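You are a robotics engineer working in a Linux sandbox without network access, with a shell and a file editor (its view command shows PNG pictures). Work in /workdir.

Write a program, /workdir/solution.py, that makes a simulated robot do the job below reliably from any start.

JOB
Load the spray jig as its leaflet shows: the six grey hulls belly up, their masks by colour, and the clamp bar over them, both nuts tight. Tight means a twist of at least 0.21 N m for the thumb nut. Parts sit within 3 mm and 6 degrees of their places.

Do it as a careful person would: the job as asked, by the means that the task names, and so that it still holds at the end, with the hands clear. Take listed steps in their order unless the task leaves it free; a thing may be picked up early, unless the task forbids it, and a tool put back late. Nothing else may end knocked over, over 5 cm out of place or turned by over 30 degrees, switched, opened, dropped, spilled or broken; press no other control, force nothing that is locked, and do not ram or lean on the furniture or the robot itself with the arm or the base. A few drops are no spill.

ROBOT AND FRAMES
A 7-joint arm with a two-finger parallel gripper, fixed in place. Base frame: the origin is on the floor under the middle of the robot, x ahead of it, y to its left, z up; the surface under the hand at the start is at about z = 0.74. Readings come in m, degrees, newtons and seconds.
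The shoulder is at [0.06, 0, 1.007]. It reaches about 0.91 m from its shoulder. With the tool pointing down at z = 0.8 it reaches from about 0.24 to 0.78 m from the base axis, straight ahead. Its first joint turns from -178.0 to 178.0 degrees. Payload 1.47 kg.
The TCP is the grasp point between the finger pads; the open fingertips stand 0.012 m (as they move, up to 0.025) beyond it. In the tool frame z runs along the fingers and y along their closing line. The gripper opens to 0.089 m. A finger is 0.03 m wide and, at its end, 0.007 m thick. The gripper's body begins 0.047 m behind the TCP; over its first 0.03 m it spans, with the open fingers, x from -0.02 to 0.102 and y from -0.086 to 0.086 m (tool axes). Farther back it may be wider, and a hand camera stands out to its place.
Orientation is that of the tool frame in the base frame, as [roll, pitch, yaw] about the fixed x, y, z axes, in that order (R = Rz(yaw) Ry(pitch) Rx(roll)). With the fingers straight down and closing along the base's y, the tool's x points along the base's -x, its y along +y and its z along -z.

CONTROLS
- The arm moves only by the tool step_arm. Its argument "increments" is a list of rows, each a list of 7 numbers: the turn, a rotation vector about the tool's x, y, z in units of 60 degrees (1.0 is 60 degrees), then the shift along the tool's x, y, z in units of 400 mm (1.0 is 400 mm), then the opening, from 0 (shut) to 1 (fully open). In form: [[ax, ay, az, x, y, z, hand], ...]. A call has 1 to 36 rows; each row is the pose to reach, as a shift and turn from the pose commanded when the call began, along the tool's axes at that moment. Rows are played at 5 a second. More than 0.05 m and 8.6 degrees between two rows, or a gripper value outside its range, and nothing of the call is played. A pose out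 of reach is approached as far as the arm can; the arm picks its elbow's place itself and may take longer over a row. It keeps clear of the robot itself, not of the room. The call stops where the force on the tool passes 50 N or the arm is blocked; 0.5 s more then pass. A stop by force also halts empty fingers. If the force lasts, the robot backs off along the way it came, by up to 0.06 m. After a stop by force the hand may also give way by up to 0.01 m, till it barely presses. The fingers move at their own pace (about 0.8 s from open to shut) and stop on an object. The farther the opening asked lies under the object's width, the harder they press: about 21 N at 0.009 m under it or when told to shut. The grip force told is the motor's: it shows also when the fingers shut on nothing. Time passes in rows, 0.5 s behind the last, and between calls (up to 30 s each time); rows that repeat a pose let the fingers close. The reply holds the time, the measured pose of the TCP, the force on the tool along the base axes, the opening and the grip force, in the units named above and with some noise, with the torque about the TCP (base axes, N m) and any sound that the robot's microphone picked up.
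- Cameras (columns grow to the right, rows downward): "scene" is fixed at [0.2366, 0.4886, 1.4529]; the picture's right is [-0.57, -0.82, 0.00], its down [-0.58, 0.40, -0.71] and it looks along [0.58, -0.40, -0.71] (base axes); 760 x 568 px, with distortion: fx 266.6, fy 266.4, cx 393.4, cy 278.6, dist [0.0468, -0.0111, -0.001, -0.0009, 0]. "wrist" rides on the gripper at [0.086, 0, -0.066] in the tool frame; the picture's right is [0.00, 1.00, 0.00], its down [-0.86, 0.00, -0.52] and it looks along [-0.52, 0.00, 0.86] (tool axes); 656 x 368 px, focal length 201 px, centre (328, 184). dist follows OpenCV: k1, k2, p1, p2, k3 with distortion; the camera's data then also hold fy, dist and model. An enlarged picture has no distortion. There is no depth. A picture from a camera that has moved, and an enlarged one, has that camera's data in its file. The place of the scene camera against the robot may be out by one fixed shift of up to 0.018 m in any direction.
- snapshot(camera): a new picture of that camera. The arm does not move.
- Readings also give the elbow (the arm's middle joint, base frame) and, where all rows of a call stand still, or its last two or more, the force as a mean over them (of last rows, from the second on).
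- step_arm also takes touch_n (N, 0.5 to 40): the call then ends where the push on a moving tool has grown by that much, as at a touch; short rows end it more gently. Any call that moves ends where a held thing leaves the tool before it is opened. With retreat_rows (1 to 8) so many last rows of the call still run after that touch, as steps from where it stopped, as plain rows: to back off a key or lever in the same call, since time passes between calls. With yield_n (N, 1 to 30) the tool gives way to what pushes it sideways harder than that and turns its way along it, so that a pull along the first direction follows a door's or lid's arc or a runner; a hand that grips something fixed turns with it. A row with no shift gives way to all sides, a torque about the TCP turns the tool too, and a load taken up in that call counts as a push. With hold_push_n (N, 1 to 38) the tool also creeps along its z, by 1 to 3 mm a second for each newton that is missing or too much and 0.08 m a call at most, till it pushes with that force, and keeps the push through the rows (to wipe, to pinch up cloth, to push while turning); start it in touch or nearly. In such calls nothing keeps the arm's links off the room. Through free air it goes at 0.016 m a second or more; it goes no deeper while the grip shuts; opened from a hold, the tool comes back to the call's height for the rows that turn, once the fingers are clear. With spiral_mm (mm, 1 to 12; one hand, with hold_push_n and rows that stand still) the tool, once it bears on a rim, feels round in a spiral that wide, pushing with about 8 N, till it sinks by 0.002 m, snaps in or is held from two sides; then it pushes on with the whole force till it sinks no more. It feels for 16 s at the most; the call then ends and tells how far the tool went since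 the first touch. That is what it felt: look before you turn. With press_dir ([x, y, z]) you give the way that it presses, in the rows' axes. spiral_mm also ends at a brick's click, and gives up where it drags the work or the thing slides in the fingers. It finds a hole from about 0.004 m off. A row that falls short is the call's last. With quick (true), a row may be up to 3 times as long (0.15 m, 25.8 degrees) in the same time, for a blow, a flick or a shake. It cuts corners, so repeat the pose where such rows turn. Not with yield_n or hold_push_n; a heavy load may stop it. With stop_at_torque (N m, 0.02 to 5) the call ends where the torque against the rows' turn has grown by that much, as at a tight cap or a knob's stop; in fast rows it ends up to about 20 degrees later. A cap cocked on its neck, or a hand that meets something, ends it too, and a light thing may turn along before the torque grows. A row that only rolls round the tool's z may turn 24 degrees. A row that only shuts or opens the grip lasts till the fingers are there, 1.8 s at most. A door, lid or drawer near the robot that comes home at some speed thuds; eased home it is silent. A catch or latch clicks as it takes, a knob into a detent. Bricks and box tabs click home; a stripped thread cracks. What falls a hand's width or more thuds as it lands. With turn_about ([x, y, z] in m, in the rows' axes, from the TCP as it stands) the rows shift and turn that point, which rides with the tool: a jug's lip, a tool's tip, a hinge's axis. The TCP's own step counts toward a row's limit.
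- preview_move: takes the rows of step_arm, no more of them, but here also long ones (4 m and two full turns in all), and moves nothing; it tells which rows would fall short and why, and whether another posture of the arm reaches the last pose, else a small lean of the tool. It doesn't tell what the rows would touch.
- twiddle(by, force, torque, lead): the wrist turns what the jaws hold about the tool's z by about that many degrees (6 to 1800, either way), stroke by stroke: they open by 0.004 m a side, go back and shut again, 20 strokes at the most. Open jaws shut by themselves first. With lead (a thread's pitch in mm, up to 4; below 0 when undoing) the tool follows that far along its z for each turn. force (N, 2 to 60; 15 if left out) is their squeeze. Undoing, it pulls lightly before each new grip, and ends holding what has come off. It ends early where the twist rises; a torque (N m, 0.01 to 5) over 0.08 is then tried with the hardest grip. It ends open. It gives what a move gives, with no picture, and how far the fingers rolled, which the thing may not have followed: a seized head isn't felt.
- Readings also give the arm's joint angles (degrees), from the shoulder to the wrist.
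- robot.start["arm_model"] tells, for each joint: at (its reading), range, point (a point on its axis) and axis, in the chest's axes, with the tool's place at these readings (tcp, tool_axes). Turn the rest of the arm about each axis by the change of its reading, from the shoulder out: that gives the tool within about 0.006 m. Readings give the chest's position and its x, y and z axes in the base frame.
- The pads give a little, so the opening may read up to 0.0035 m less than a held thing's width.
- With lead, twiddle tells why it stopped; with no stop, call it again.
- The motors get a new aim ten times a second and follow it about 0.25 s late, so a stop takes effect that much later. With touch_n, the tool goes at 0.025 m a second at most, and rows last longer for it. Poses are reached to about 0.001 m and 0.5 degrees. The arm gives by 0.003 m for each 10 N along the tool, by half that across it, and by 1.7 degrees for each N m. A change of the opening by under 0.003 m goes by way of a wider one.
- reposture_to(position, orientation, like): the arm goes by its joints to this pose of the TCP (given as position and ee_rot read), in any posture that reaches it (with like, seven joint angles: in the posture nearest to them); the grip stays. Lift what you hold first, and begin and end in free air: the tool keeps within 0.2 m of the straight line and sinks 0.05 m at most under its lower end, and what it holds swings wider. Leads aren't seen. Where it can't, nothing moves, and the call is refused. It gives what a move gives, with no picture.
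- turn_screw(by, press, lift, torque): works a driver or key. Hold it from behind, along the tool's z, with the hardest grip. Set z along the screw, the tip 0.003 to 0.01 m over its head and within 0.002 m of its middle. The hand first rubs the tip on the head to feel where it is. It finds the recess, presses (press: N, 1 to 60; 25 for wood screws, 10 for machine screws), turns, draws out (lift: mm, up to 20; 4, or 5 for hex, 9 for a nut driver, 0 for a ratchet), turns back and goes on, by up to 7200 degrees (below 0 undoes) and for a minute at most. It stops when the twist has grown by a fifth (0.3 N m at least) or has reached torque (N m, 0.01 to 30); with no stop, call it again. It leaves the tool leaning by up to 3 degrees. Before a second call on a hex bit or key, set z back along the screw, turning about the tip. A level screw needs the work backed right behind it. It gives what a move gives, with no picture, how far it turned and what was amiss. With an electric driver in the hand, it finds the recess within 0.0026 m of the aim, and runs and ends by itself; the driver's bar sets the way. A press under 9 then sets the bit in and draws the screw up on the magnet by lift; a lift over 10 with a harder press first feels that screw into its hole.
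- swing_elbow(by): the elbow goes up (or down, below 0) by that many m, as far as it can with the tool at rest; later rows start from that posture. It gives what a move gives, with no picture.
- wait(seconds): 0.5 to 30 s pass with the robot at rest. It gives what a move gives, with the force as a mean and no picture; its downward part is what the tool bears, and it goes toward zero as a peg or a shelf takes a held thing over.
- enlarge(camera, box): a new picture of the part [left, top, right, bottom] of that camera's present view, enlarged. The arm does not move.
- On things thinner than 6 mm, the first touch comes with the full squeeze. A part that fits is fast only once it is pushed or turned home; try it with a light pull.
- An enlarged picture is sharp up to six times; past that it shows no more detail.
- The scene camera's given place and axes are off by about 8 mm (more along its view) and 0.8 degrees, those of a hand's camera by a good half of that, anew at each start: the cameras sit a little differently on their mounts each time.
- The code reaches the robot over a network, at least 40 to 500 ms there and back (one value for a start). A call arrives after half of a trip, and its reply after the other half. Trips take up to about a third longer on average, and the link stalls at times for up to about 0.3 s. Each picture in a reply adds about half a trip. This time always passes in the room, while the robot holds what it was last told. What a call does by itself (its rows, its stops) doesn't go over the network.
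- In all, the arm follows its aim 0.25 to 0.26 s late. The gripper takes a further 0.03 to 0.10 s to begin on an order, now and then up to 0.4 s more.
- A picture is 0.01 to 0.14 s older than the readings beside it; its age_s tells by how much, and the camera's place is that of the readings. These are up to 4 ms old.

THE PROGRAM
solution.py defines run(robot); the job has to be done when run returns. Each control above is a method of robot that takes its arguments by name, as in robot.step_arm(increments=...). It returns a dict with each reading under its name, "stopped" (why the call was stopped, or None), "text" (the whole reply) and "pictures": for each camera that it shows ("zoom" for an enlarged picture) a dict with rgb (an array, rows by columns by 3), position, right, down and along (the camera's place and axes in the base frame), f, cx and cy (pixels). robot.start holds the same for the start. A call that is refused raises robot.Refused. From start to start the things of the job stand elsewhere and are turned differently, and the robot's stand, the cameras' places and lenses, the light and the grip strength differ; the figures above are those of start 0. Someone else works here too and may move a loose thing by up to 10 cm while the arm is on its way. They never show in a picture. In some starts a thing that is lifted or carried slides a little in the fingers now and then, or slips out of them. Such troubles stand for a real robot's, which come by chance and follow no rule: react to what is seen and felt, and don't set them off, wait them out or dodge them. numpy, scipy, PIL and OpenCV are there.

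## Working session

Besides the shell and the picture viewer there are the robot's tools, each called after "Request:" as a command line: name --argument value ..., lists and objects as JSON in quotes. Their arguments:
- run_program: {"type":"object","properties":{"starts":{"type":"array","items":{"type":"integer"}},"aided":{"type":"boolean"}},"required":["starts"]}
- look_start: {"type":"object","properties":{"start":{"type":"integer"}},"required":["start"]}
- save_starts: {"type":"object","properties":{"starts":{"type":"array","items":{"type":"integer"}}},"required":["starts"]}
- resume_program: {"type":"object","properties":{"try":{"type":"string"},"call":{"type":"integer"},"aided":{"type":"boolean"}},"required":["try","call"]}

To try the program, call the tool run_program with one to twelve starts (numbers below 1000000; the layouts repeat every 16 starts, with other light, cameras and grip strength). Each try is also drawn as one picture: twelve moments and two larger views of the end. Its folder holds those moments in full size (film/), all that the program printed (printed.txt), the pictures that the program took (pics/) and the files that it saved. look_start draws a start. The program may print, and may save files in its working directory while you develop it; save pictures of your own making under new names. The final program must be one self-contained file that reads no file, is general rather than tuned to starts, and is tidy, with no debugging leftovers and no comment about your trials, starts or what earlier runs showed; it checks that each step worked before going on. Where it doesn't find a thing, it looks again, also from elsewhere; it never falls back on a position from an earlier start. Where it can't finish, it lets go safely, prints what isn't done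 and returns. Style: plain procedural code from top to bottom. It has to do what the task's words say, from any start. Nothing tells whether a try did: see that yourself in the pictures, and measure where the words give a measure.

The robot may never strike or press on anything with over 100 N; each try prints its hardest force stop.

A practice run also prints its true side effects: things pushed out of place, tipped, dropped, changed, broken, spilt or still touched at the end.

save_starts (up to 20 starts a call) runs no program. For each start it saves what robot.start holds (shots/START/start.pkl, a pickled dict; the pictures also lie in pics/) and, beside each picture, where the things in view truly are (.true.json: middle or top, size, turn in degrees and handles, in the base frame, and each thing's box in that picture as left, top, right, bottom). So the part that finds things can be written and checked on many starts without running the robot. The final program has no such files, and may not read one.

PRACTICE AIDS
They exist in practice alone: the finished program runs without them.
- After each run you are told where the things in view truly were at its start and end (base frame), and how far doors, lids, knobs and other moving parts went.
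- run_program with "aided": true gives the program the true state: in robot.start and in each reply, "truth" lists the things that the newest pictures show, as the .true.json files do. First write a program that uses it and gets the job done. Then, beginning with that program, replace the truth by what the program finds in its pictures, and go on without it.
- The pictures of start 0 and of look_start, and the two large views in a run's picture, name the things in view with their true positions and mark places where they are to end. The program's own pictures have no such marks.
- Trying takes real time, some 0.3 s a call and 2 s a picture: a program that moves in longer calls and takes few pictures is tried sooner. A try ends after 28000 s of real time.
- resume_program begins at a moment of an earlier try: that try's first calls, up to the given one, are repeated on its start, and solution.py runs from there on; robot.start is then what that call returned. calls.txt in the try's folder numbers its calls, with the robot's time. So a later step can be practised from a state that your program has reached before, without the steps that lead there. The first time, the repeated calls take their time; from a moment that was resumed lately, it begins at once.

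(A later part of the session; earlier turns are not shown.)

```bash
cd /workdir; cat src/c_shapes* src/d_see* src/e_jig*
```

```text
# ---------------------------------------------------------------- shapes
# A shape is an array of points on edges: place, direction, and the normals of the two faces that meet there.
# Shapes are written in millimetres, with the origin in the middle of the part's underside.

UP, NONE = np.array([0.0, 0.0, 1.0]), np.zeros(3)


def edge(start, end, face=UP, other=NONE, spacing=2.0):
    start, end = np.array(start, float), np.array(end, float)
    length = np.linalg.norm(end - start)
    count = max(1, round(length / spacing))
    return np.array([[(start + (end - start) * (k + 0.5) / count) / 1000, (end - start) / length, face, other] for k in range(count)])


def rectangle(length, width, z, spacing=2.0):
    corners = np.array([[1, -1], [1, 1], [-1, 1], [-1, -1]]) * [length / 2, width / 2]
    return np.vstack([edge([*start, z], [*end, z], spacing=spacing) for start, end in zip(corners, np.roll(corners, -1, axis=0))])


def outward(angle, slope=0.0):
    return pose(yaw=angle, pitch=-slope)[:3, 0]


def ring(radius, z, x=0.0, slopes=(90, 90)):
    """A level circle. The slopes are those of its faces' normals: 0 outward, 90 up, 180 inward."""
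    return np.array([[(radius * outward(angle) + [x, 0, z]) / 1000, outward(angle + 90), *(outward(angle, slope) for slope in slopes)]
                     for angle in range(0, 360, 9)])


def tube(radius, height, bevel, bore, lead):
    """A bevelled cylinder with a chamfered bore, with lines down its side of which two show as its outline."""
    edges = []
    for z, side in ((0, -1), (height, 1)):
        edges += [ring(radius, z - side * bevel, slopes=(0, 45 * side)), ring(radius - bevel, z, slopes=(45 * side, 90 * side)),
                  ring(bore + lead, z, slopes=(90 * side, 90 * side)), ring(bore, z - side * lead, slopes=(135 * side, 135 * side))]
    return np.vstack(edges + [edge(radius * outward(angle) + UP, radius * outward(angle) + (height - 1) * UP, outward(angle - 5), outward(angle + 5), 1.5)
                              for angle in range(0, 360, 10)])


def hull_shape():
    """Belly up, with the sloping plate towards +x: two screw holes, the belly's ends, the tracks and the fenders."""
    edges = [ring(2.4, 14.2, x) for x in (-42.5, 26)] + [edge((x, -13, 14.2), (x, 13, 14.2)) for x in (-45, 41.5)]
    for side in (-1, 1):
        for y in (14.6 * side, 20.1 * side):
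            track = [(-47, y, 11.5), (-33, y, 18), (34, y, 18), (46, y, 11.5)]
            edges += [edge(start, end, spacing=4) for start, end in zip(track, track[1:])]
        edges.append(edge((-48, 20.5 * side, 3), (48, 20.5 * side, 3), np.array([0, side, 0]), spacing=4))
    return np.vstack(edges)


def placed(shape, at):
    return shape @ at[:3, :3].T + [at[:3, 3], NONE, NONE, NONE]


def showing(shape, eye):
    """Which edges can be seen from a point: creases with a face turned to it, and the outline of a round side."""
    first, second = np.einsum('nfk,nk->fn', shape[:, 2:], eye - shape[:, 0]) > 0
    return np.where(np.isclose((shape[:, 2] * shape[:, 3]).sum(axis=1), np.cos(np.radians(10))), first != second, first | second)


def hand_boxes(opening):
    """The hand as boxes in the tool's frame, each given by two corners: fingers first, then body and camera."""
    half, tip = opening / 2, fingertip(opening)
    finger = [[(-0.015, half, tip - 0.018), (0.015, half + 0.007, tip)],
              [(-0.015, half, tip - 0.034), (0.015, half + 0.014, tip - 0.018)],
              [(-0.018, half, tip - 0.057), (0.018, half + 0.023, tip - 0.034)],
              [(-0.018, half, tip - 0.072), (0.018, half + 0.040, tip - 0.057)]]
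    links = 0.048 + 0.43 * opening
    body = [[(-0.020, -links, -0.075), (0.020, links, -0.047)], [(-0.028, -0.052, -0.09), (0.028, 0.052, -0.05)],
            [(-0.056, -0.018, -0.125), (0, 0.018, -0.085)], [(-0.047, -0.047, -0.3), (0.047, 0.047, -0.09)],
            [(0, -0.015, -0.1), (0.107, 0.015, -0.058)]]
    return np.sort(np.vstack([finger, np.array(finger) * [1, -1, 1], body]), axis=1)


def box_points(low, high):
    """Points on the faces of a box."""
    axes = [np.linspace(start, end, int(np.clip((end - start) / 0.008 + 2, 3, 14))) for start, end in zip(low, high)]
    points = np.stack(np.meshgrid(*axes), axis=-1).reshape(-1, 3)
    return points[np.any(np.isclose(points, low) | np.isclose(points, high), axis=1)]


LEAFLET = pose(0, LEAFLET_FOOT, TABLE, roll=LEAFLET_SLOPE)
FALLEN = pose(x=-0.0185, z=0.008, pitch=90)
SHAPES = {
    'label': rectangle(37.2, 18.6, 0, spacing=1),
    'hull': hull_shape(),
    'mask': np.vstack([rectangle(130, 46.5, 10), ring(2.5, 10, -59), ring(2.5, 10, 59), rectangle(17.5, 15.5, 28)]),
    'sleeve': tube(8, 36.9, 0.4, 3.45, 0.6),
    'bar': np.vstack([rectangle(448, 18, 8, spacing=4), ring(4, 8, -212), ring(4, 8, 212)]),
    'washer': tube(10.95, 4, 0.4, 3.45, 0.6),
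    'nut': np.vstack([tube(13.7, 11.8, 0.56, 3.3, 1.0), ring(10.95, 11.9)]),
}


# ---------------------------------------------------------------- seeing

def photograph(robot, points=None, margin=0.0):
    """A view from the hand camera, enlarged so that it takes in the points and a margin round them."""
    middle, half = PICTURE / 2, PICTURE / 2
    if points is not None:
        points = apply(inverse(state['tool'] @ state['mount']), points)
        low, high = ((points[:, :2] + side * margin) / np.maximum(points[:, 2:], 0.01) * state['focal'] + middle for side in (-1, 1))
        low, high = np.clip(low.min(axis=0), 0, PICTURE), np.clip(high.max(axis=0), 0, PICTURE)
        half = half * max(1 / 6, *(high - low) / PICTURE)
        middle = np.clip((low + high) / 2, half, PICTURE - half)
    box = np.r_[middle - half, middle + half].round().astype(int).tolist()
    return develop(robot.enlarge(camera='wrist', box=box)['pictures']['zoom'])


def develop(picture):
    """A view: the picture with the tool's pose. The camera's reported place has a steady offset from the arm's readings."""
    told = np.eye(4)
    told[:3] = np.c_[picture['right'], picture['down'], picture['along'], picture['position']]
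    expected = inverse(state['from_base']) @ state['tool'] @ CAMERA_MOUNT
    state['offsets'].append(np.r_[told[:3, 3] - expected[:3, 3], untwist(told @ inverse(expected))[3:]])
    offset = np.median(state['offsets'], axis=0)
    camera = moved_to(twist([0, 0, 0, *-offset[3:]]) @ told, *told[:3, 3] - offset[:3])
    return {'image': np.array(picture['rgb'], np.float32) / state['white'], 'opening': state['reply']['width'],
            'tool': state['from_base'] @ camera @ inverse(CAMERA_MOUNT),
            'focal': picture['f'], 'centre': np.array([picture['cx'], picture['cy']]) - 0.5}


def camera_of(view):
    return view['tool'] @ state['mount']


def project(view, points):
    """The pixels of points that are given in the camera's frame."""
    return points[..., :2] / np.maximum(points[..., 2:], 0.001) * view['focal'] + view['centre']


def sample(view, pixels):
    pixels = pixels.astype(np.float32)
    return cv2.remap(view['image'], pixels[..., 0], pixels[..., 1], cv2.INTER_LINEAR, borderMode=cv2.BORDER_REPLICATE)


def in_sight(view, points):
    """Which points, given in the camera's frame, lie in the picture and are not hidden by the hand."""
    pixels = project(view, points)
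    seen = np.all((pixels > 2) & (pixels < np.array(view['image'].shape[1::-1]) - 3), axis=-1)
    eye, rays = state['mount'][:3, 3], points @ state['mount'][:3, :3].T + 1e-9
    for box in hand_boxes(view['opening'])[:10]:
        low, high = (box[0] - eye) / rays, (box[1] - eye) / rays
        entry, leaving = np.minimum(low, high).max(axis=-1), np.maximum(low, high).min(axis=-1)
        seen &= (entry > leaving) | (entry > 0.98) | (leaving < 0)
    return seen


def colours(view, points):
    """The colours at a grid of points, and which of them are in sight."""
    points = apply(inverse(camera_of(view)), points)
    return sample(view, project(view, points)), in_sight(view, points)


def colour_name(colour):
    red, green, blue = colour
    if blue > 1.4 * red + 0.05:
        return 'blue'
    if green > 1.13 * max(red, blue) + 0.01:
        return 'green'
    if red > 1.4 * blue + 0.05:
        return 'brown' if green < 0.685 * red else 'brass' if red > 2.3 * blue else 'wood'
    return 'black' if green < 0.35 else 'grey'


def is_cream(colour):
    """Whether a colour, or each of an array of them, has the faint yellow of the sleeves, in light or in shadow."""
    red, green, blue = np.moveaxis(colour, -1, 0)
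    return (green > 0.27) & (1.06 * blue < red) & (red < 1.4 * blue) & (green - blue > 0.35 * (red - blue)) & (green < 1.02 * red)


def shade(image):
    """Brightness on a scale on which an edge is about as strong in shadow as in light."""
    return np.log(image + 0.25)


def grid(middle, reach, z, step):
    xs, ys = (np.arange(middle[k] - reach[k], middle[k] + reach[k], step) for k in (0, 1))
    return np.dstack(np.meshgrid(xs, ys, [z]))


def edges_near(view, shape, place, values, reach):
    """For each point of a shape in sight: the edges across it in the picture, their weights, and how the values move it."""
    at = place(values)
    shape = shape[showing(shape, inverse(at)[:3, 3]) & in_sight(view, apply(at, shape[:, 0]))]
    steps = np.arange(-int(reach) - 2, int(reach) + 3)
    if not len(shape):
        return np.zeros((0, len(steps) - 4)), np.zeros((0, len(steps) - 4)), np.zeros((0, len(values)))
    pixels = project(view, apply(at, shape[:, 0]))
    along = project(view, apply(at, shape[:, 0] + 1e-4 * shape[:, 1])) - pixels
    along /= np.linalg.norm(along, axis=1, keepdims=True) + 1e-12
    across = along[:, ::-1] * [1, -1]
    profile = np.mean([sample(view, (pixels + k * along)[:, None] + steps[:, None] * across[:, None]) for k in (-1, 0, 1)], axis=0)
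    rise = np.linalg.norm(shade(profile[:, 2:]) - shade(profile[:, :-2]), axis=2)
    before, peak, after = rise[:, :-2], rise[:, 1:-1], rise[:, 2:]
    offsets = steps[2:-2] + np.clip(0.5 * (before - after) / np.minimum(before - 2 * peak + after, -1e-6), -1, 1)
    weights = ((peak >= before) & (peak > after)) * peak ** 2 / (peak ** 2 + FAINT_EDGE ** 2)
    slopes = [((project(view, apply(place(values + 1e-5 * unit), shape[:, 0])) - pixels) * across).sum(axis=1) / 1e-5 for unit in np.eye(len(values))]
    return offsets, weights, np.transpose(slopes)


def align(sights, spread, reach):
    """Fits shapes to pictures. A sight is a view, a shape, and the shape's pose in the camera's frame as a function of
    the values sought; spread tells how far each may lie from zero. Returns them and the share of edges that was found."""
    values, spread = np.zeros(len(spread)), np.array(spread)
    for reach in (reach, max(reach / 2, 4), 4):
        offsets, weights, slopes = (np.vstack(rows) for rows in zip(*[edges_near(*sight, values, reach) for sight in sights]))
        change = np.zeros(len(values))
        for blur in np.geomspace(reach / 2, max(reach / 6, 1), 12):
            pull = weights * np.exp(-0.5 * ((offsets - (slopes @ change)[:, None]) / blur) ** 2)
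            total = pull.sum(axis=1) + 1e-9
            trusted = slopes.T * total / (total + 0.3) / (2 + blur) ** 2
            change = np.linalg.solve(trusted @ slopes + np.diag(spread ** -2), trusted @ ((pull * offsets).sum(axis=1) / total) - values / spread ** 2)
        values = values + change
    return values, pull.max(axis=1).sum() / max(len(pull), 20)


# ---------------------------------------------------------------- the jig and its leaflet

def balance(view):
    """Takes the bright things in a view to be white."""
    image = view['image'].reshape(-1, 3)
    low, high = np.percentile(image.sum(axis=1), (75, 90))
    white = np.median(image[(image.sum(axis=1) >= low) & (image.sum(axis=1) <= high)], axis=0)
    view['image'] /= white
    state['white'] = state['white'] * white


def labels_in(view, middle, reach, step):
    """The middles of the red patches that have the size of the jig's labels."""
    points = grid(middle, (reach, reach), PLATE, step)
    image, seen = colours(view, points)
    red, green, blue = image.transpose(2, 0, 1)
    count, patches = cv2.connectedComponents(np.uint8(seen & (np.minimum(red - 2 * green + blue, red - blue) > 0.25 * red + 0.03)))
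    found = []
    for number in range(1, count):
        centre, sides, _ = cv2.minAreaRect(np.float32(points[patches == number][:, :2] * 1000))
        if 11 < min(sides) < 26 and 28 < max(sides) < 46:
            found.append(np.array([*centre, 1000 * PLATE]) / 1000)
    return found


def jig_in(view):
    """The jig's pose from two labels with grey plate between them, or None."""
    for left, right in permutations(labels_in(view, view['tool'][:2, 3], 0.6, 0.002), 2):
        x, y, _ = right - left
        jig = pose(*(left + right)[:2] / 2, 0, np.degrees(np.arctan2(y, x))) @ pose(y=-LABEL_Y)
        if abs(np.hypot(x, y) - 2 * LABEL_X) < 0.025 and apply(inverse(jig), shoulder())[1] < 0:
            image, seen = colours(view, apply(jig, grid((0, -0.04), (0.17, 0.02), PLATE, 0.004)))
            if np.mean((np.ptp(image, axis=2) < 0.15) & (image.min(axis=2) > 0.3) & seen) > 0.75:
                return jig
    return None


def fit_labels(sightings, mount_spread):
    """Finds the jig's pose, and how the camera really sits on the hand, from close pictures of the two labels."""
    def place(view, side, base):
        return lambda values: (inverse(camera_of(view) @ twist((base + values)[:6])) @ shifted_jig(base + values)
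                               @ pose(side * LABEL_X, LABEL_Y, PLATE))

    def shifted_jig(values):
        return state['jig'] @ pose(values[6], values[7], 0, np.degrees(values[8]))

    def misfit(values):
        return np.hstack([values / spread] + [project(view, place(view, side, 0)(values)[:3, 3]) - pixel for view, side, pixel in sightings])

    spread = np.r_[np.repeat([0.004, 0.02], 3) * mount_spread, 0.02, 0.02, 0.05]
    rough = least_squares(misfit, np.zeros(9), x_scale=spread, loss='soft_l1', f_scale=3).x
    fine, support = align([(view, SHAPES['label'], place(view, side, rough)) for view, side, _ in sightings], spread, 10)
    state['jig'], state['mount'] = shifted_jig(rough + fine), state['mount'] @ twist((rough + fine)[:6])
    return support


def sight_label(view, side):
    """A list with the sighting of a label in a view, if it is there."""
    found = labels_in(view, apply(state['jig'], [side * LABEL_X, LABEL_Y, PLATE]), 0.05, 0.0005)
    return [(view, side, project(view, apply(inverse(camera_of(view)), point))) for point in found[:1]]


def largest_patch(points, chosen):
    """The pose, length and width of the largest patch among the chosen points of a grid. The pose's x runs along it."""
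    chosen = cv2.morphologyEx(np.uint8(chosen), cv2.MORPH_OPEN, np.ones((3, 3)))
    count, patches, measures, _ = cv2.connectedComponentsWithStats(chosen)
    if count < 2:
        return np.eye(4), 0.0, 0.0
    centre, sides, angle = cv2.minAreaRect(np.float32(1000 * points[patches == 1 + np.argmax(measures[1:, 4])][:, :2]))
    angle += 90 * (sides[0] < sides[1])
    return pose(centre[0] / 1000, centre[1] / 1000, 0, (angle + 90) % 180 - 90), max(sides) / 1000, min(sides) / 1000


def board_in(view):
    """The pose of the wooden board on which the bar and the washers lie, from its front edge, or None."""
    points = grid((0, -0.15), (0.3, 0.08), TABLE + BOARD[2], 0.001)
    red, green, blue = colours(view, points)[0].transpose(2, 0, 1)
    at, length, width = largest_patch(points, (red > 1.3 * blue) & (red < 2.3 * blue) & (green > 0.7 * red))
    return at @ pose(0, (BOARD[1] - width) / 2, TABLE) if abs(length - BOARD[0]) < 0.02 else None


def mask_colours_in(view):
    """The masks' colours from left to right, read along the blue bar in the leaflet's view from above, or None."""
    points = grid((0.135, 0.05), (0.085, 0.03), 0, 0.0005)
    red, _, blue = colours(view, apply(LEAFLET, points))[0].transpose(2, 0, 1)
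    bar, length, _ = largest_patch(points, blue > 1.4 * red + 0.05)
    names = []
    for nest in NESTS:
        spots = np.vstack([grid((nest, side), (0.019, 0.016), 0, 0.002) for side in (-0.035, 0.035)])
        image, seen = colours(view, apply(LEAFLET @ bar, spots * length / 0.396))
        votes = [colour_name(colour) for colour in image[seen]]
        names += [name for name in KINDS['mask']['colours'] if votes.count(name) > 0.45 * seen.size]
    return names if length > 0.09 and len(names) == len(NESTS) else None
```

```bash
cd /workdir; cat src/f_find* src/g_survey*
```

```text
# ---------------------------------------------------------------- finding parts in a view
# A part is a dict with its kind, colour and pose, and with its seat once it is in place.

def is_round(kind):
    return KINDS[kind]['size'][0] == KINDS[kind]['size'][1]


def middle_of(part):
    return apply(part['pose'], [0, 0, KINDS[part['kind']]['size'][2] / 2])


def colour_of(view, kind, at):
    """The name of the colour that a part's top face has, if the part lies at that pose, in the light round it."""
    angles = np.linspace(0, 2 * np.pi, 40)
    loop = np.c_[np.cos(angles), np.sin(angles), np.zeros(40)]
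    loop = loop / np.linalg.norm(loop, 2 if is_round(kind) else np.inf, axis=1, keepdims=True) * KINDS[kind]['size']
    (face, around), seen = colours(view, apply(at @ pose(z=KINDS[kind]['face']), [0.36 * loop, 0.8 * loop]))
    light = np.clip(np.percentile(around.mean(axis=1), 75), 0.5, 1.2)
    return colour_name(np.median(face[seen[0]], axis=0) / light) if seen[0].mean() > 0.8 else None


def edge_field(image):
    """At each pixel, the cosine and sine of twice the edge's direction, scaled by how clear the edge is."""
    across, down = cv2.Sobel(shade(image), -1, 1, 0) / 4, cv2.Sobel(shade(image), -1, 0, 1) / 4
    field = np.dstack([(down ** 2 - across ** 2).sum(axis=2), -2 * (across * down).sum(axis=2)])
    return field / ((across ** 2 + down ** 2).sum(axis=2, keepdims=True) + FAINT_EDGE ** 2)


def doubled(runs):
    """Directions in the form in which an edge field holds them."""
    angles = 2 * np.arctan2(runs[:, 1], runs[:, 0])
    return np.c_[np.cos(angles), np.sin(angles)]


def likely_places(kind, view, middle, reach, floor):
    """Poses at which the picture's edges run as the part's top edges would, the best first."""
    shape, face, step = SHAPES[kind], KINDS[kind]['face'], max(0.001, KINDS[kind]['size'][0] / 220)
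    shape = shape[showing(shape, UP + [0, 1e-3, 0]) & (np.abs(shape[:, 0, 2] - face) < 0.005)]
    margin = int(np.linalg.norm(shape[:, 0, :2], axis=1).max() / step) + 1
    points = grid(middle, np.add(reach, margin * step), floor + face, step)
    image, seen = colours(view, points)
    field = cv2.GaussianBlur(edge_field(image) * seen[..., None], (0, 0), 1)
    yaws, scores = np.arange(0, 1 if is_round(kind) else 180, min(5, 200 / margin)), []
    for yaw in yaws:
        spots, runs = (shape[:, :2] @ pose(yaw=yaw)[:2, :3].T).transpose(1, 0, 2)
        template = np.zeros((2 * margin + 1, 2 * margin + 1, 2), np.float32)
        np.add.at(template, tuple(np.round(spots.T[::-1] / step).astype(int) + margin), doubled(runs))
        scores.append(cv2.matchTemplate(field, template, cv2.TM_CCORR) / len(shape))
    best = np.max(scores, axis=0)
    rows, columns = np.nonzero((best == cv2.dilate(best, np.ones((9, 9)))) & (best > max(0.1, 0.35 * best.max())))
    return [pose(*points[row + margin, column + margin, :2], floor, yaws[np.argmax([score[row, column] for score in scores])])
            for row, column in sorted(zip(rows, columns), key=lambda peak: -best[peak])[:40]]


def likely_hulls(view, middle, reach, floor):
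    """Poses at which two dark spots lie where a hull has its screw holes."""
    points = grid(middle, np.add(reach, 0.05), floor + BELLY, 0.0007)
    image, seen = colours(view, points)
    grey = cv2.GaussianBlur(shade(image).mean(axis=2), (0, 0), 1.3)
    depth = cv2.erode(grey, cv2.circle(np.zeros((15, 15), np.uint8), (7, 7), 6, 1)) - grey
    spots = points[(depth == cv2.dilate(depth, np.ones((9, 9)))) & (depth > 0.06) & seen]
    places = [pose(*first[:2], floor, np.degrees(np.arctan2(*(second - first)[1::-1]))) @ pose(x=0.0425)
              for first, second in permutations(spots, 2) if abs(np.linalg.norm(second - first) - 0.0685) < 0.003]
    return [at for at in places if np.all(np.abs(at[:2, 3] - middle) < reach)]


def likely_sleeves(view, middle, reach, floor):
    """Poses, standing or lying, in which a sleeve has the outline of a cream patch, and those at which its end may show."""
    camera, places = camera_of(view), []
    cream = cv2.morphologyEx(np.uint8(is_cream(cv2.GaussianBlur(view['image'], (0, 0), 1))), cv2.MORPH_OPEN, np.ones((5, 5)))
    for contour in cv2.findContours(cream, cv2.RETR_EXTERNAL, cv2.CHAIN_APPROX_SIMPLE)[0]:
        patch, guesses = np.float32(cv2.convexHull(contour)), []
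        ray = camera[:3, :3] @ [*(cv2.minAreaRect(patch)[0] - view['centre']) / view['focal'], 1]
        for at in [pose(z=floor)] + [pose(z=floor, yaw=yaw) @ FALLEN for yaw in range(0, 180, 10)]:
            height = middle_of({'kind': 'sleeve', 'pose': at})[2]
            at = pose(*(camera[:3, 3] + ray * (height - camera[2, 3]) / ray[2])[:2]) @ at
            outline = cv2.convexHull(np.float32(project(view, apply(inverse(camera) @ at, SHAPES['sleeve'][:, 0]))))
            shared = cv2.intersectConvexConvex(outline, patch)[0]
            guesses.append((shared / (cv2.contourArea(outline) + cv2.contourArea(patch) - shared + 1), at))
        places += [at for likeness, at in (guesses[0], max(guesses[1:], key=lambda guess: guess[0])) if likeness > 0.4]
    places = [at for at in places if np.all(np.abs(at[:2, 3] - middle) < np.add(reach, 0.02))]
    return places + likely_places('sleeve', view, middle, reach, floor)[:12]


def fit(views, kind, guess, spread, leeway):
    """The pose of a part near a guess, and the share of its edges that the pictures show there.
    A sleeve has few edges, so it must show its colour as well."""
    def place(view):
        return lambda values: inverse(camera_of(view)) @ guess @ twist(values)

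    reach = np.clip(leeway * views[0]['focal'] / np.linalg.norm((guess - camera_of(views[0]))[:3, 3]), 4, 60)
    values, support = align([(view, SHAPES[kind], place(view)) for view in views], np.maximum(spread, 1e-6), reach)
    at = guess @ twist(values)
    if kind == 'sleeve':
        image, seen = colours(views[0], apply(at, [box_points((-0.0045, -0.0045, 0.003), (0.0045, 0.0045, 0.034))]))
        support *= min(1, 1.5 * is_cream(image[seen]).sum() / max(seen.sum(), 1))
    return at, support


def fit_askew(view, kind, guess, shares):
    """As fit, for a part that may lean or lie on top of something: the best of fits from several tilts,
    and from these shares of the way to the camera."""
    middle = middle_of({'kind': kind, 'pose': guess})
    ray = camera_of(view)[:3, 3] - middle
    spread = [0.004, 0.004, 0.004, 0.15, 0.15, 0.1 * (not is_round(kind))]
    starts = [pose(*middle + share * ray, 0, pitch, roll) @ pose(*-middle) @ guess
              for share, pitch, roll in product(shares, (0, -18, 18), (0, -18, 18))]
    best, _ = max((fit([view], kind, start, spread, 0.003) for start in starts), key=lambda result: result[1])
    return fit([view], kind, best, spread, 0.002)


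def parts_in(view, kind, middle, reach, askew):
    """What may be parts of one kind in a region of a view. If they may lie askew, several heights and tilts are tried."""
    found, likely = [], {'hull': likely_hulls, 'sleeve': likely_sleeves}.get(kind, partial(likely_places, kind))
    for floor in (0.743, 0.757, 0.772, 0.787) if askew else [KINDS[kind]['floor']]:
        for guess in likely(view, middle, reach, floor):
            colour = 'cream' if kind == 'sleeve' else colour_of(view, kind, guess)
            if colour in KINDS[kind]['colours']:
                spread = [0.005, 0.005, 0.008, 0, 0, 0] if is_round(kind) else [0.005, 0.005, 0.0005, 0, 0, 0.1]
                spread[3:5] = [0.1 * (askew or lean(guess) > 45)] * 2
                spread[2] += 0.005 * askew
                at, support = fit([view], kind, guess, spread, 0.002 if kind == 'hull' else 0.004)
                found.append({'kind': kind, 'colour': colour, 'pose': at, 'support': support, 'seat': None, 'eye': camera_of(view)[:3, 3]})
    distinct = []
    for part in sorted(found, key=lambda part: -part['support']):
        if all(part['colour'] != other['colour'] or overlap(part, other) < 0.6 for other in distinct):
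            distinct.append(part)
    for part in distinct[:10] if askew and kind != 'bar' else []:
        part['pose'], part['support'] = fit_askew(view, kind, part['pose'], [0])
    # A fit that is partly hidden, or free to lean, finds more of its edges by chance, so it is worth less.
    for part in distinct:
        part['worth'] = part['support'] * colours(view, [body_points(part)])[1].mean() - KINDS[kind]['least'] - 0.1 * askew
    return [part for part in distinct if part['support'] > KINDS[kind]['least'] and part['worth'] > -0.1]


def overlap(first, second):
    """The share of the smaller of two parts that the other covers, as seen from above."""
    outlines = [cv2.convexHull(np.float32(1000 * body_points(part)[:, :2])) for part in (first, second)]
    return cv2.intersectConvexConvex(*outlines)[0] / min(cv2.contourArea(outline) for outline in outlines)


def body_points(part):
    length, width, height = KINDS[part['kind']]['size']
    return apply(part['pose'], box_points((-length / 2, -width / 2, 0), (length / 2, width / 2, height)))


def search(view, part, pivot, ranges):
    """Looks for a part round its supposed pose, within so many metres along and degrees about the pivot's axes.
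    Returns its pose and the share of its edges that the picture shows there."""
    from_pivot, local = inverse(camera_of(view)) @ pivot, inverse(pivot) @ part['pose']
    shape = placed(SHAPES[part['kind']], local)
    shape = shape[showing(shape, inverse(from_pivot)[:3, 3]) & in_sight(view, apply(from_pivot, shape[:, 0]))]
    if len(shape) < 20:
        return part['pose'], 0.0
    blur = 0.0006 * view['focal'] / np.linalg.norm(from_pivot[:3, 3])
    field = {'image': cv2.GaussianBlur(edge_field(cv2.GaussianBlur(view['image'], (0, 0), 1)), (0, 0), blur)}
    steps = np.repeat([0.001, np.degrees(0.001 / np.linalg.norm(shape[:, 0], axis=1).max())], 3)
    values = [np.arange(-(limit // step), limit // step + 1) * step for limit, step in zip(ranges, steps)]
    shifts, guesses = np.array(list(product(*values[:3]))), []
    for turn in product(*values[3:]):
        turned = placed(shape, from_pivot @ twist([0, 0, 0, *np.radians(turn)]))
        runs = doubled(project(view, turned[:, 0] + 1e-4 * turned[:, 1]) - project(view, turned[:, 0]))
        scores = (sample(field, project(view, turned[:, 0] + (shifts @ from_pivot[:3, :3].T)[:, None])) * runs).sum(axis=(1, 2))
        guesses += [(scores[best], np.r_[shifts[best], np.radians(turn)]) for best in np.argsort(-scores)[:2]]
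    guesses.sort(key=lambda guess: -guess[0])
    starts = [part['pose']] + [pivot @ twist(guess) @ local for _, guess in guesses[:4]]
    spread = [0.001, 0.001, 0.001] + ([0.08, 0.08, 0] if is_round(part['kind']) else [0.02, 0.02, 0.02])
    best, _ = max((fit([view], part['kind'], start, spread, 0.0015) for start in starts), key=lambda result: result[1])
    return fit([view], part['kind'], best, spread, 0.001)


# ---------------------------------------------------------------- getting to know the bench

OVER_JIG = hand_pose(0, -0.06, 0.98, 90, 15)

# From where the bench is looked over, and the middle and reach of the region seen. The last one is the jig.
REGIONS = ((hand_pose(0.28, 0.017, 0.97, 0, 22), (0.34, 0.02), (0.13, 0.26)),
           (hand_pose(0, -0.13, 0.97, 90), (0, -0.15), (0.27, 0.09)),
           (hand_pose(-0.28, 0.017, 0.97, 180, 22), (-0.34, 0.02), (0.13, 0.26)),
           (OVER_JIG, (0, 0), (0.25, 0.08)))


def corners(middle, reach):
    return [(*np.add(middle, np.multiply(reach, signs)), z) for signs in product((-1, 1), repeat=2) for z in (TABLE, 0.77)]


def look_from(robot, station, points=None, margin=0.0):
    travel(robot, station, FULL_OPENING)
    play(robot, [state['aim']])
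    return photograph(robot, points, margin)


def label_middle(side):
    return apply(state['jig'], [side * LABEL_X, LABEL_Y, PLATE])


def take_stance(robot, direction):
    """Brings the arm into its usual posture, high up, with the hand looking out in a direction of the base frame."""
    move(robot, raised(state['aim'], max(0, 1.08 - state['aim'][2, 3])))
    station = hand_pose(*(SHOULDER + 0.32 * outward(direction))[:2], 1.08, direction + 90, 20)
    orientation = Rotation.from_matrix(station[:3, :3]).as_euler('xyz', degrees=True)
    note(robot.reposture_to(position=station[:3, 3].tolist(), orientation=orientation.tolist(), like=[direction, -25, 0, 125, 0, 85, -105]))
    state['aim'] = state['tool']


def unwind_arm(robot):
    """The arm picks its elbow's place itself, and may end up with its upper arm turned right round."""
    if abs(state['reply']['joint angles'][2]) > 90:
        travel(robot, OVER_JIG)
        take_stance(robot, wrap(bearing((0, 0)) - heading(state['from_base'])))


def find_jig(robot):
    """Looks round the robot till the jig shows, and makes it the origin."""
    for direction in (15, 50, -20, 85, -55, 120, -90):
        take_stance(robot, direction)
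        view = photograph(robot)
        balance(view)
        jig = jig_in(view)
        if jig is not None:
            change_frame(jig)
            return
    raise Trouble('the jig was not found')


def sight_labels_from_above(robot):
    left = look_from(robot, OVER_JIG, [label_middle(-1)], 0.04)
    return sight_label(left, -1) + sight_label(photograph(robot, [label_middle(1)], 0.04), 1)


def measure_jig(robot):
    """Fixes the jig's pose, and the camera's on the hand, from pictures of the labels from several sides."""
    sightings = sight_labels_from_above(robot)
    if len(sightings) == 2:
        fit_labels(sightings, 0.001)
    for side, turn, back, aside in ((-1, 90, -0.01, 0), (-1, -90, 0.07, 0.08), (1, -90, -0.01, 0), (1, 90, 0.07, -0.08)):
        label = label_middle(side)
        station = pose(*label[:2], 0.845, bearing(label) + turn) @ hand_pose(-back, -aside, 0, 0)
        sightings += sight_label(look_from(robot, station, [label], 0.04), side)
    return len(sightings) >= 5 and fit_labels(sightings, 1) > 0.5


def follow_jig(robot):
    """The jig is not fixed to the bench. If it has shifted, so have the parts in it."""
    sightings, before = sight_labels_from_above(robot), state['jig']
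    if len(sightings) == 2:
        fit_labels(sightings, 0.001)
    for part in state['parts']:
        if part['seat'] is not None:
            part['pose'] = state['jig'] @ inverse(before) @ part['pose']


def read_leaflet(robot):
    """The seats that the leaflet shows, each with the kind and colour of its part."""
    panel = apply(LEAFLET, grid((0.135, 0.05), (0.08, 0.03), 0, 0.02).reshape(-1, 3))
    for station in (hand_pose(0.11, -0.01, 0.87, 0), hand_pose(0.135, -0.03, 0.88, 90, 25), hand_pose(0.09, -0.03, 0.90, 0)):
        masks = mask_colours_in(look_from(robot, station, panel, 0.01))
        if masks:
            return [{'kind': kind, 'colour': masks[number] if kind == 'mask' else KINDS[kind]['colours'][0],
                     'pose': pose(place, 0, step['seat'], step['yaw'])}
                    for kind, step in STEPS.items() for number, place in enumerate(step['places'])]
    raise Trouble('the leaflet could not be read')


def survey(robot, sought=None, attempt=0):
    """Finds the loose parts. Those of a sought kind may have been dropped, so they are also looked for askew and on the jig.
    Each further attempt looks from somewhat elsewhere."""
    shift, found = pose(*0.025 * min(attempt, 1) * outward(140 * attempt)), []
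    for station, middle, reach in REGIONS if sought else REGIONS[:-1]:
        view = look_from(robot, shift @ station, corners(middle, reach), 0.01)
        if station is not OVER_JIG:
            balance(view)
            found += [part for kind in KINDS for part in parts_in(view, kind, middle, reach, False)]
            state['board'] = board_in(view) if state['board'] is None and middle[0] == 0 else state['board']
        found += parts_in(view, sought, middle, reach, True) if sought else []
    admit(found, sought)


def lift_out(part, room):
    """A picture tells distances poorly, so a small part that seems sunk into something is moved up along the line of sight."""
    width, _, height = KINDS[part['kind']]['size']
    slant = np.radians(lean(part['pose']))
    depth = (height * np.cos(slant) + width * np.sin(slant)) / 2 - 0.0015
    ray = part['eye'] - middle_of(part)
    while middle_of(part)[2] - depth < TABLE or clearance([middle_of(part) - depth * UP], room) <= 0:
        part['pose'] = pose(*0.001 * ray / ray[2]) @ part['pose']


def in_line(part, other):
    """Whether the line of sight to a part passes through the middle of another."""
    ray = middle_of(part) - part['eye']
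    return np.linalg.norm(np.cross(ray, middle_of(other) - part['eye'])) < 0.014 * np.linalg.norm(ray)


def clash(part, other, sought):
    """Whether a find is a known part seen again, or a piece of one. Only what may have been dropped can lie on top of other parts."""
    if matches(part, other):
        return overlap(part, other) > (0.6 if part['kind'] == sought else 0.25) or in_line(part, other) or (not other['seat'] and in_line(other, part))
    return sought not in (part['kind'], other['kind']) and overlap(part, other) > 0.25


def admit(found, sought):
    """Keeps the clearest finds, as many as the leaflet calls for. One that a close look has not borne out counts for less."""
    state['parts'] = [part for part in state['parts'] if part['seat']]
    room = [(into, half, rounding) for into, half, rounding in solids(None) if not rounding]
    for part in found:
        if is_round(part['kind']):
            lift_out(part, room)
        part['worth'] -= 0.15 * sum(np.linalg.norm(middle_of(part) - spot) < 0.02 for spot in state['doubts'])
    for part in sorted(found, key=lambda part: (list(KINDS).index(part['kind']), -part['worth'])):
        wanted = sum(matches(seat, part) for seat in state['seats']) - sum(matches(other, part) for other in state['parts'])
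        if wanted and not any(clash(part, other, sought) for other in state['parts']):
            state['parts'].append(part)


def matches(first, second):
    return (first['kind'], first['colour']) == (second['kind'], second['colour'])


def free_seats(kind):
    return [seat for seat in state['seats'] if seat['kind'] == kind and not any(part['seat'] is seat for part in state['parts'])]
```

```bash
cd /workdir; cat src/h_plan*
```

```text
# ---------------------------------------------------------------- planning
# A plan names the tool's pose at the part, the opening with which it comes, and the width that it should find there.

def solids(leaving_out):
    """What stands on the bench and round it, as boxes: the pose of the underside, the size, and the rounding of the sides."""
    jig, board = state['jig'], state['board']
    boxes = [(pose(y=0.372), (2, 0.2, 2), 0), (LEAFLET @ pose(0, 0.155, -0.3), (0.43, 0.31, 0.3), 0), (jig, (0.456, 0.14, PLATE), 0)]
    for side in (-1, 1):
        boxes += [(pose(side * 0.71), (0.4, 2, 0.8), 0), (pose(side * 0.69, 0.27), (0.4, 0.4, 1), 0),
                  (jig @ pose(y=side * 0.059), (0.33, 0.005, 0.777), 0), (jig @ pose(STUDS[side > 0]), (0.006, 0.006, 0.81), 0.003)]
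        if board is not None:
            boxes += [(board @ pose(side * BOARD[0] / 4), (BOARD[0] / 2, *BOARD[1:]), 0),
                      (board @ pose(side * 0.13, 0.027), (0.012, 0.026, 0.014), 0), (board @ pose(side * 0.025, -0.027), (0.012, 0.026, 0.013), 0)]
    for part in state['parts']:
        if part is not leaving_out:
            size = KINDS[part['kind']]['size']
            boxes += [(part['pose'], size, size[0] / 2 * is_round(part['kind']))] + [(part['pose'], KNOB, 0)] * (part['kind'] == 'mask')
    return [(inverse(at @ pose(z=size[2] / 2)), np.array(size) / 2, rounding) for at, size, rounding in boxes]


def clearance(points, room):
    least = 1.0
    for into, half, rounding in room:
        beyond = np.abs(apply(into, points)) - half
        least = min(least, np.maximum(np.hypot(*np.maximum(beyond[:, :2] + rounding, 0).T) - rounding, beyond[:, 2]).min())
    return least


@lru_cache
def hand_points(*openings):
    return np.vstack([box_points(*box) for box in hand_boxes(openings[0])] + [box_points(*box) for box in hand_boxes(openings[1])[[0, 4]]])


def crowding(tool, opening, width, room):
    """A cost for how near the hand comes to other things while its fingers go from one opening to another."""
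    points = apply(tool, hand_points(opening, width))
    gap = min(clearance(points, room), 2 * (points[:, 2].min() - TABLE))
    return np.inf if gap < 0.001 else max(0, 1 - gap / 0.005)


def strain(tool):
    """A cost for how awkward a pose is for the arm."""
    span, bend, wrist = posture(tool)
    if tool[2, 2] > -0.55 or not 0.17 < span < 0.628 or bend < 22 or abs(wrist) > 148:
        return np.inf
    return lean(tool) / 10 + (wrist / 120) ** 4 + max(0, span - 0.61) * 50 + max(0, 30 - bend) / 8


def holds(part, pitches):
    """The poses in which the fingers can close on a part: strain, tool, width, and the part's pose as it is taken."""
    kind, poses, found = part['kind'], [part['pose']], []
    length, width, height = KNOB if kind == 'mask' else KINDS[kind]['size']
    yaw_step, pitch_step = (15, 10) if is_round(kind) else (90 if kind == 'mask' else 180, 5)
    if is_round(kind):
        level = poses[0] @ pose(yaw=np.degrees(np.arctan2(poses[0][2, 1], poses[0][2, 0])) * (lean(poses[0]) > 5))
        poses = [level, level @ pose(z=height, roll=180)]
    sides = [(at, pose(z=STEPS[kind]['grip'], yaw=yaw), length if yaw % 180 else width) for at in poses for yaw in range(0, 360, yaw_step)]
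    sides += [(poses[0], pose(z=height / 2, pitch=90) @ pose(yaw=yaw), height) for yaw in (90, 270) if kind == 'sleeve']
    for (at, side, across), pitch in product(sides, range(pitches[0], pitches[1] + 1, pitch_step)):
        tool = at @ side @ hand_pose(0, 0, 0, 0, pitch)
        if tool[2, 2] < -0.55 and abs(tool[2, 1]) < 0.5:
            # The more the fingers slant, the nearer to their lower corner they take the part. Upright, they may take it off their middle.
            edge = 0.015 * np.clip(np.arcsin(tool[2, 0]) / (np.pi / 4), -1, 1)
            tool = raised(tool @ pose(edge, 0, -fingertip(across)), (0.015 - abs(edge)) * abs(tool[2, 0]) - 0.005)
            offsets = (0, -0.009, 0.009) if any(pitches) and abs(edge) < 0.003 else (0,)
            found += [(strain(tool) + 80 * abs(offset), tool @ pose(offset), across, at) for offset in offsets]
    return sorted(found, key=lambda hold: hold[0])


def best_goal(kind, goals, grip, width, room):
    """Of several poses for a held part, the easiest to set it down in, and the cost of that.
    A washer is so thin that the fingertips may come to rest beside it."""
    least, best = np.inf, None
    for cost, number in sorted((strain(goal @ inverse(grip)), number) for number, goal in enumerate(goals)):
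        if cost < least:
            cost += crowding(raised(goals[number] @ inverse(grip), 0.005 * (kind == 'washer')), width + RELEASE, width, room)
        if cost < least:
            least, best = cost, goals[number]
    return least, best


def carrying_plan(part, goals, pitches):
    """The easiest grasp with which a part can be taken to one of the goals, or None."""
    room, least, best = solids(part), np.inf, None
    lifts = (0, 0.002, 0.004, 0.006)[:{'washer': 2, 'hull': 3}.get(part['kind'])]
    for cost, tool, width, at in holds(part, pitches) if goals else []:
        if cost >= least:
            break
        extra, lift, play_room = min((crowding(raised(tool, lift), width + play_room, width, room) + 200 * lift + 0.6 * (play_room < 0.01), lift, play_room)
                                     for lift, play_room in product(lifts, (0.013, 0.006)))
        if cost + extra < least:
            cost += extra + best_goal(part['kind'], goals, inverse(raised(tool, lift)) @ at, width, room)[0]
            if cost < least:
                least, best = cost, {'tool': raised(tool, lift), 'opening': width + play_room, 'width': width, 'pose': at}
    return best


def seat_for(part):
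    """A small part goes to the nearest seat. The nests are filled from the far end, so that little is carried over full ones."""
    seats = [seat for seat in free_seats(part['kind']) if matches(seat, part)]
    return (min if is_round(part['kind']) else max)(seats, key=lambda seat: abs(seat['pose'][0, 3] - middle_of(part)[0]))


def poses_in(seat):
    turns = range(0, 360, 15 if is_round(seat['kind']) else 360 if seat['kind'] == 'hull' else 180)
    return [state['jig'] @ seat['pose'] @ pose(yaw=turn) for turn in turns]


def free_spots(part):
    """Poses in which a part can be set aside: the bar's on its board, the others' on bare bench within easy reach."""
    if part['kind'] == 'bar':
        return [] if state['board'] is None else [state['board'] @ pose(0, 0.027, 0.014, turn) for turn in (0, 180)]
    room, spots = solids(part), []
    turns = [pose(yaw=turn) for turn in (range(-90, 91, 45) if part['kind'] == 'hull' else range(0, 360, 45))]
    if part['kind'] == 'sleeve':
        turns += [pose(yaw=turn) @ FALLEN @ pose(yaw=spin) for turn in (-90, 90) for spin in (0, 180)]
    for x, y in grid((0, -0.04), (0.39, 0.15), 0, 0.03).reshape(-1, 3)[:, :2]:
        distance = np.hypot(*(x, y) - shoulder()[:2])
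        for turn in turns if 0.33 < distance < 0.6 else []:
            spot = pose(x, y, TABLE, bearing((x, y))) @ turn
            points = body_points({**part, 'pose': spot})
            gap = clearance(points, room)
            if gap > 0.012 and points[:, 1].min() > -0.225:
                spots.append((distance - 10 * min(gap, 0.03), spot))
    return [spot for _, spot in sorted(spots, key=lambda spot: spot[0])[:60]]


def seating_plan(part):
    return carrying_plan(part, poses_in(seat_for(part)), STEPS[part['kind']]['pitches'])


def regrasping_plan(part):
    return carrying_plan(part, free_spots(part), {'hull': (-30, 30), 'bar': (0, 0), 'sleeve': (-90, 90)}.get(part['kind'], (-50, 50)))


def pressing_pose(point, turn, slant):
    """The shut fingers with their lower edge on a point, slanting towards the robot, the camera away from the leaflet."""
    side = np.sign(point[0])
    return pose(*point, -side * turn, roll=slant) @ hand_pose(0, 0, 0, 90 - 90 * side) @ pose(0, -side * 0.006, -fingertip(0))


def dragging_plan(part):
    """For a part that is too far off to be gripped: the poses between which the fingers draw it in."""
    if part['kind'] not in ('hull', 'mask'):
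        return None
    room, plans = solids(part), []
    top = apply(part['pose'], [0, 0, BELLY if part['kind'] == 'hull' else KNOB[2]])
    for turn, slant, x, y in product((0, 10, 20, 30), (10, 20, 30, 35, 40, 45), (0.30, 0.33, 0.36, 0.39), (-0.06, 0, 0.06, 0.12)):
        goal = np.array([np.sign(top[0]) * x, y, top[2]])
        tool, end = pressing_pose(top, turn, slant), pressing_pose(goal, turn, min(slant, 15))
        cost = strain(tool) + strain(end) + 100 * max(0, np.hypot(*(goal - shoulder())[:2]) - 0.61) + 5 * np.linalg.norm(goal - top)
        if y < top[1] - 0.04 and cost < np.inf:
            plans.append((cost, tool, end, goal - top))
    for _, tool, end, pull in sorted(plans, key=lambda plan: plan[0]):
        swept = np.vstack([body_points(part) + share * pull for share in np.linspace(0.2, 1, 8)])
        if clearance(swept, room) > 0.008 and all(crowding(at, 0.0, 0.0, room) < 0.5 for at in [tool] + line(tool, end)):
            return {'tool': tool, 'opening': 0.0, 'end': end, 'pull': pull}
    return None


def looking_plan(part):
    """For a part that has been seen only from afar: a pose over which to see it better."""
    room = solids(part)
    for cost, tool, _, _ in [] if part.get('measured') else holds(part, (-20, 50)):
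        if cost + crowding(raised(tool, HOVER), 0.03, 0.03, room) < np.inf:
            return {'tool': tool, 'opening': 0.03}
    return None


def choose(kind):
    """The part to deal with next, and how. What lies loose on the jig comes first, then what can go straight to its seat."""
    loose = [part for part in state['parts'] if part['seat'] is None]
    loose.sort(key=lambda part: -abs(middle_of(part)[0]) if is_round(kind) else np.linalg.norm(middle_of(part) - shoulder()))
    due = [part for part in loose if part['kind'] == kind]
    due = [part for part in due if np.all(np.abs(middle_of(part)[:2]) < (0.24, 0.085))] or due
    if not due:
        raise Trouble(f'no loose {kind} was found')
    in_the_way = [part for part in loose if part is not due[0] and np.linalg.norm(middle_of(part) - middle_of(due[0])) < 0.12]
    for way, part in [*product((seating_plan, regrasping_plan, dragging_plan, looking_plan), due), *product([regrasping_plan], in_the_way)]:
        plan = way(part)
        if plan:
            return part, way, plan
    raise Trouble(f'no {kind} can be reached')
```

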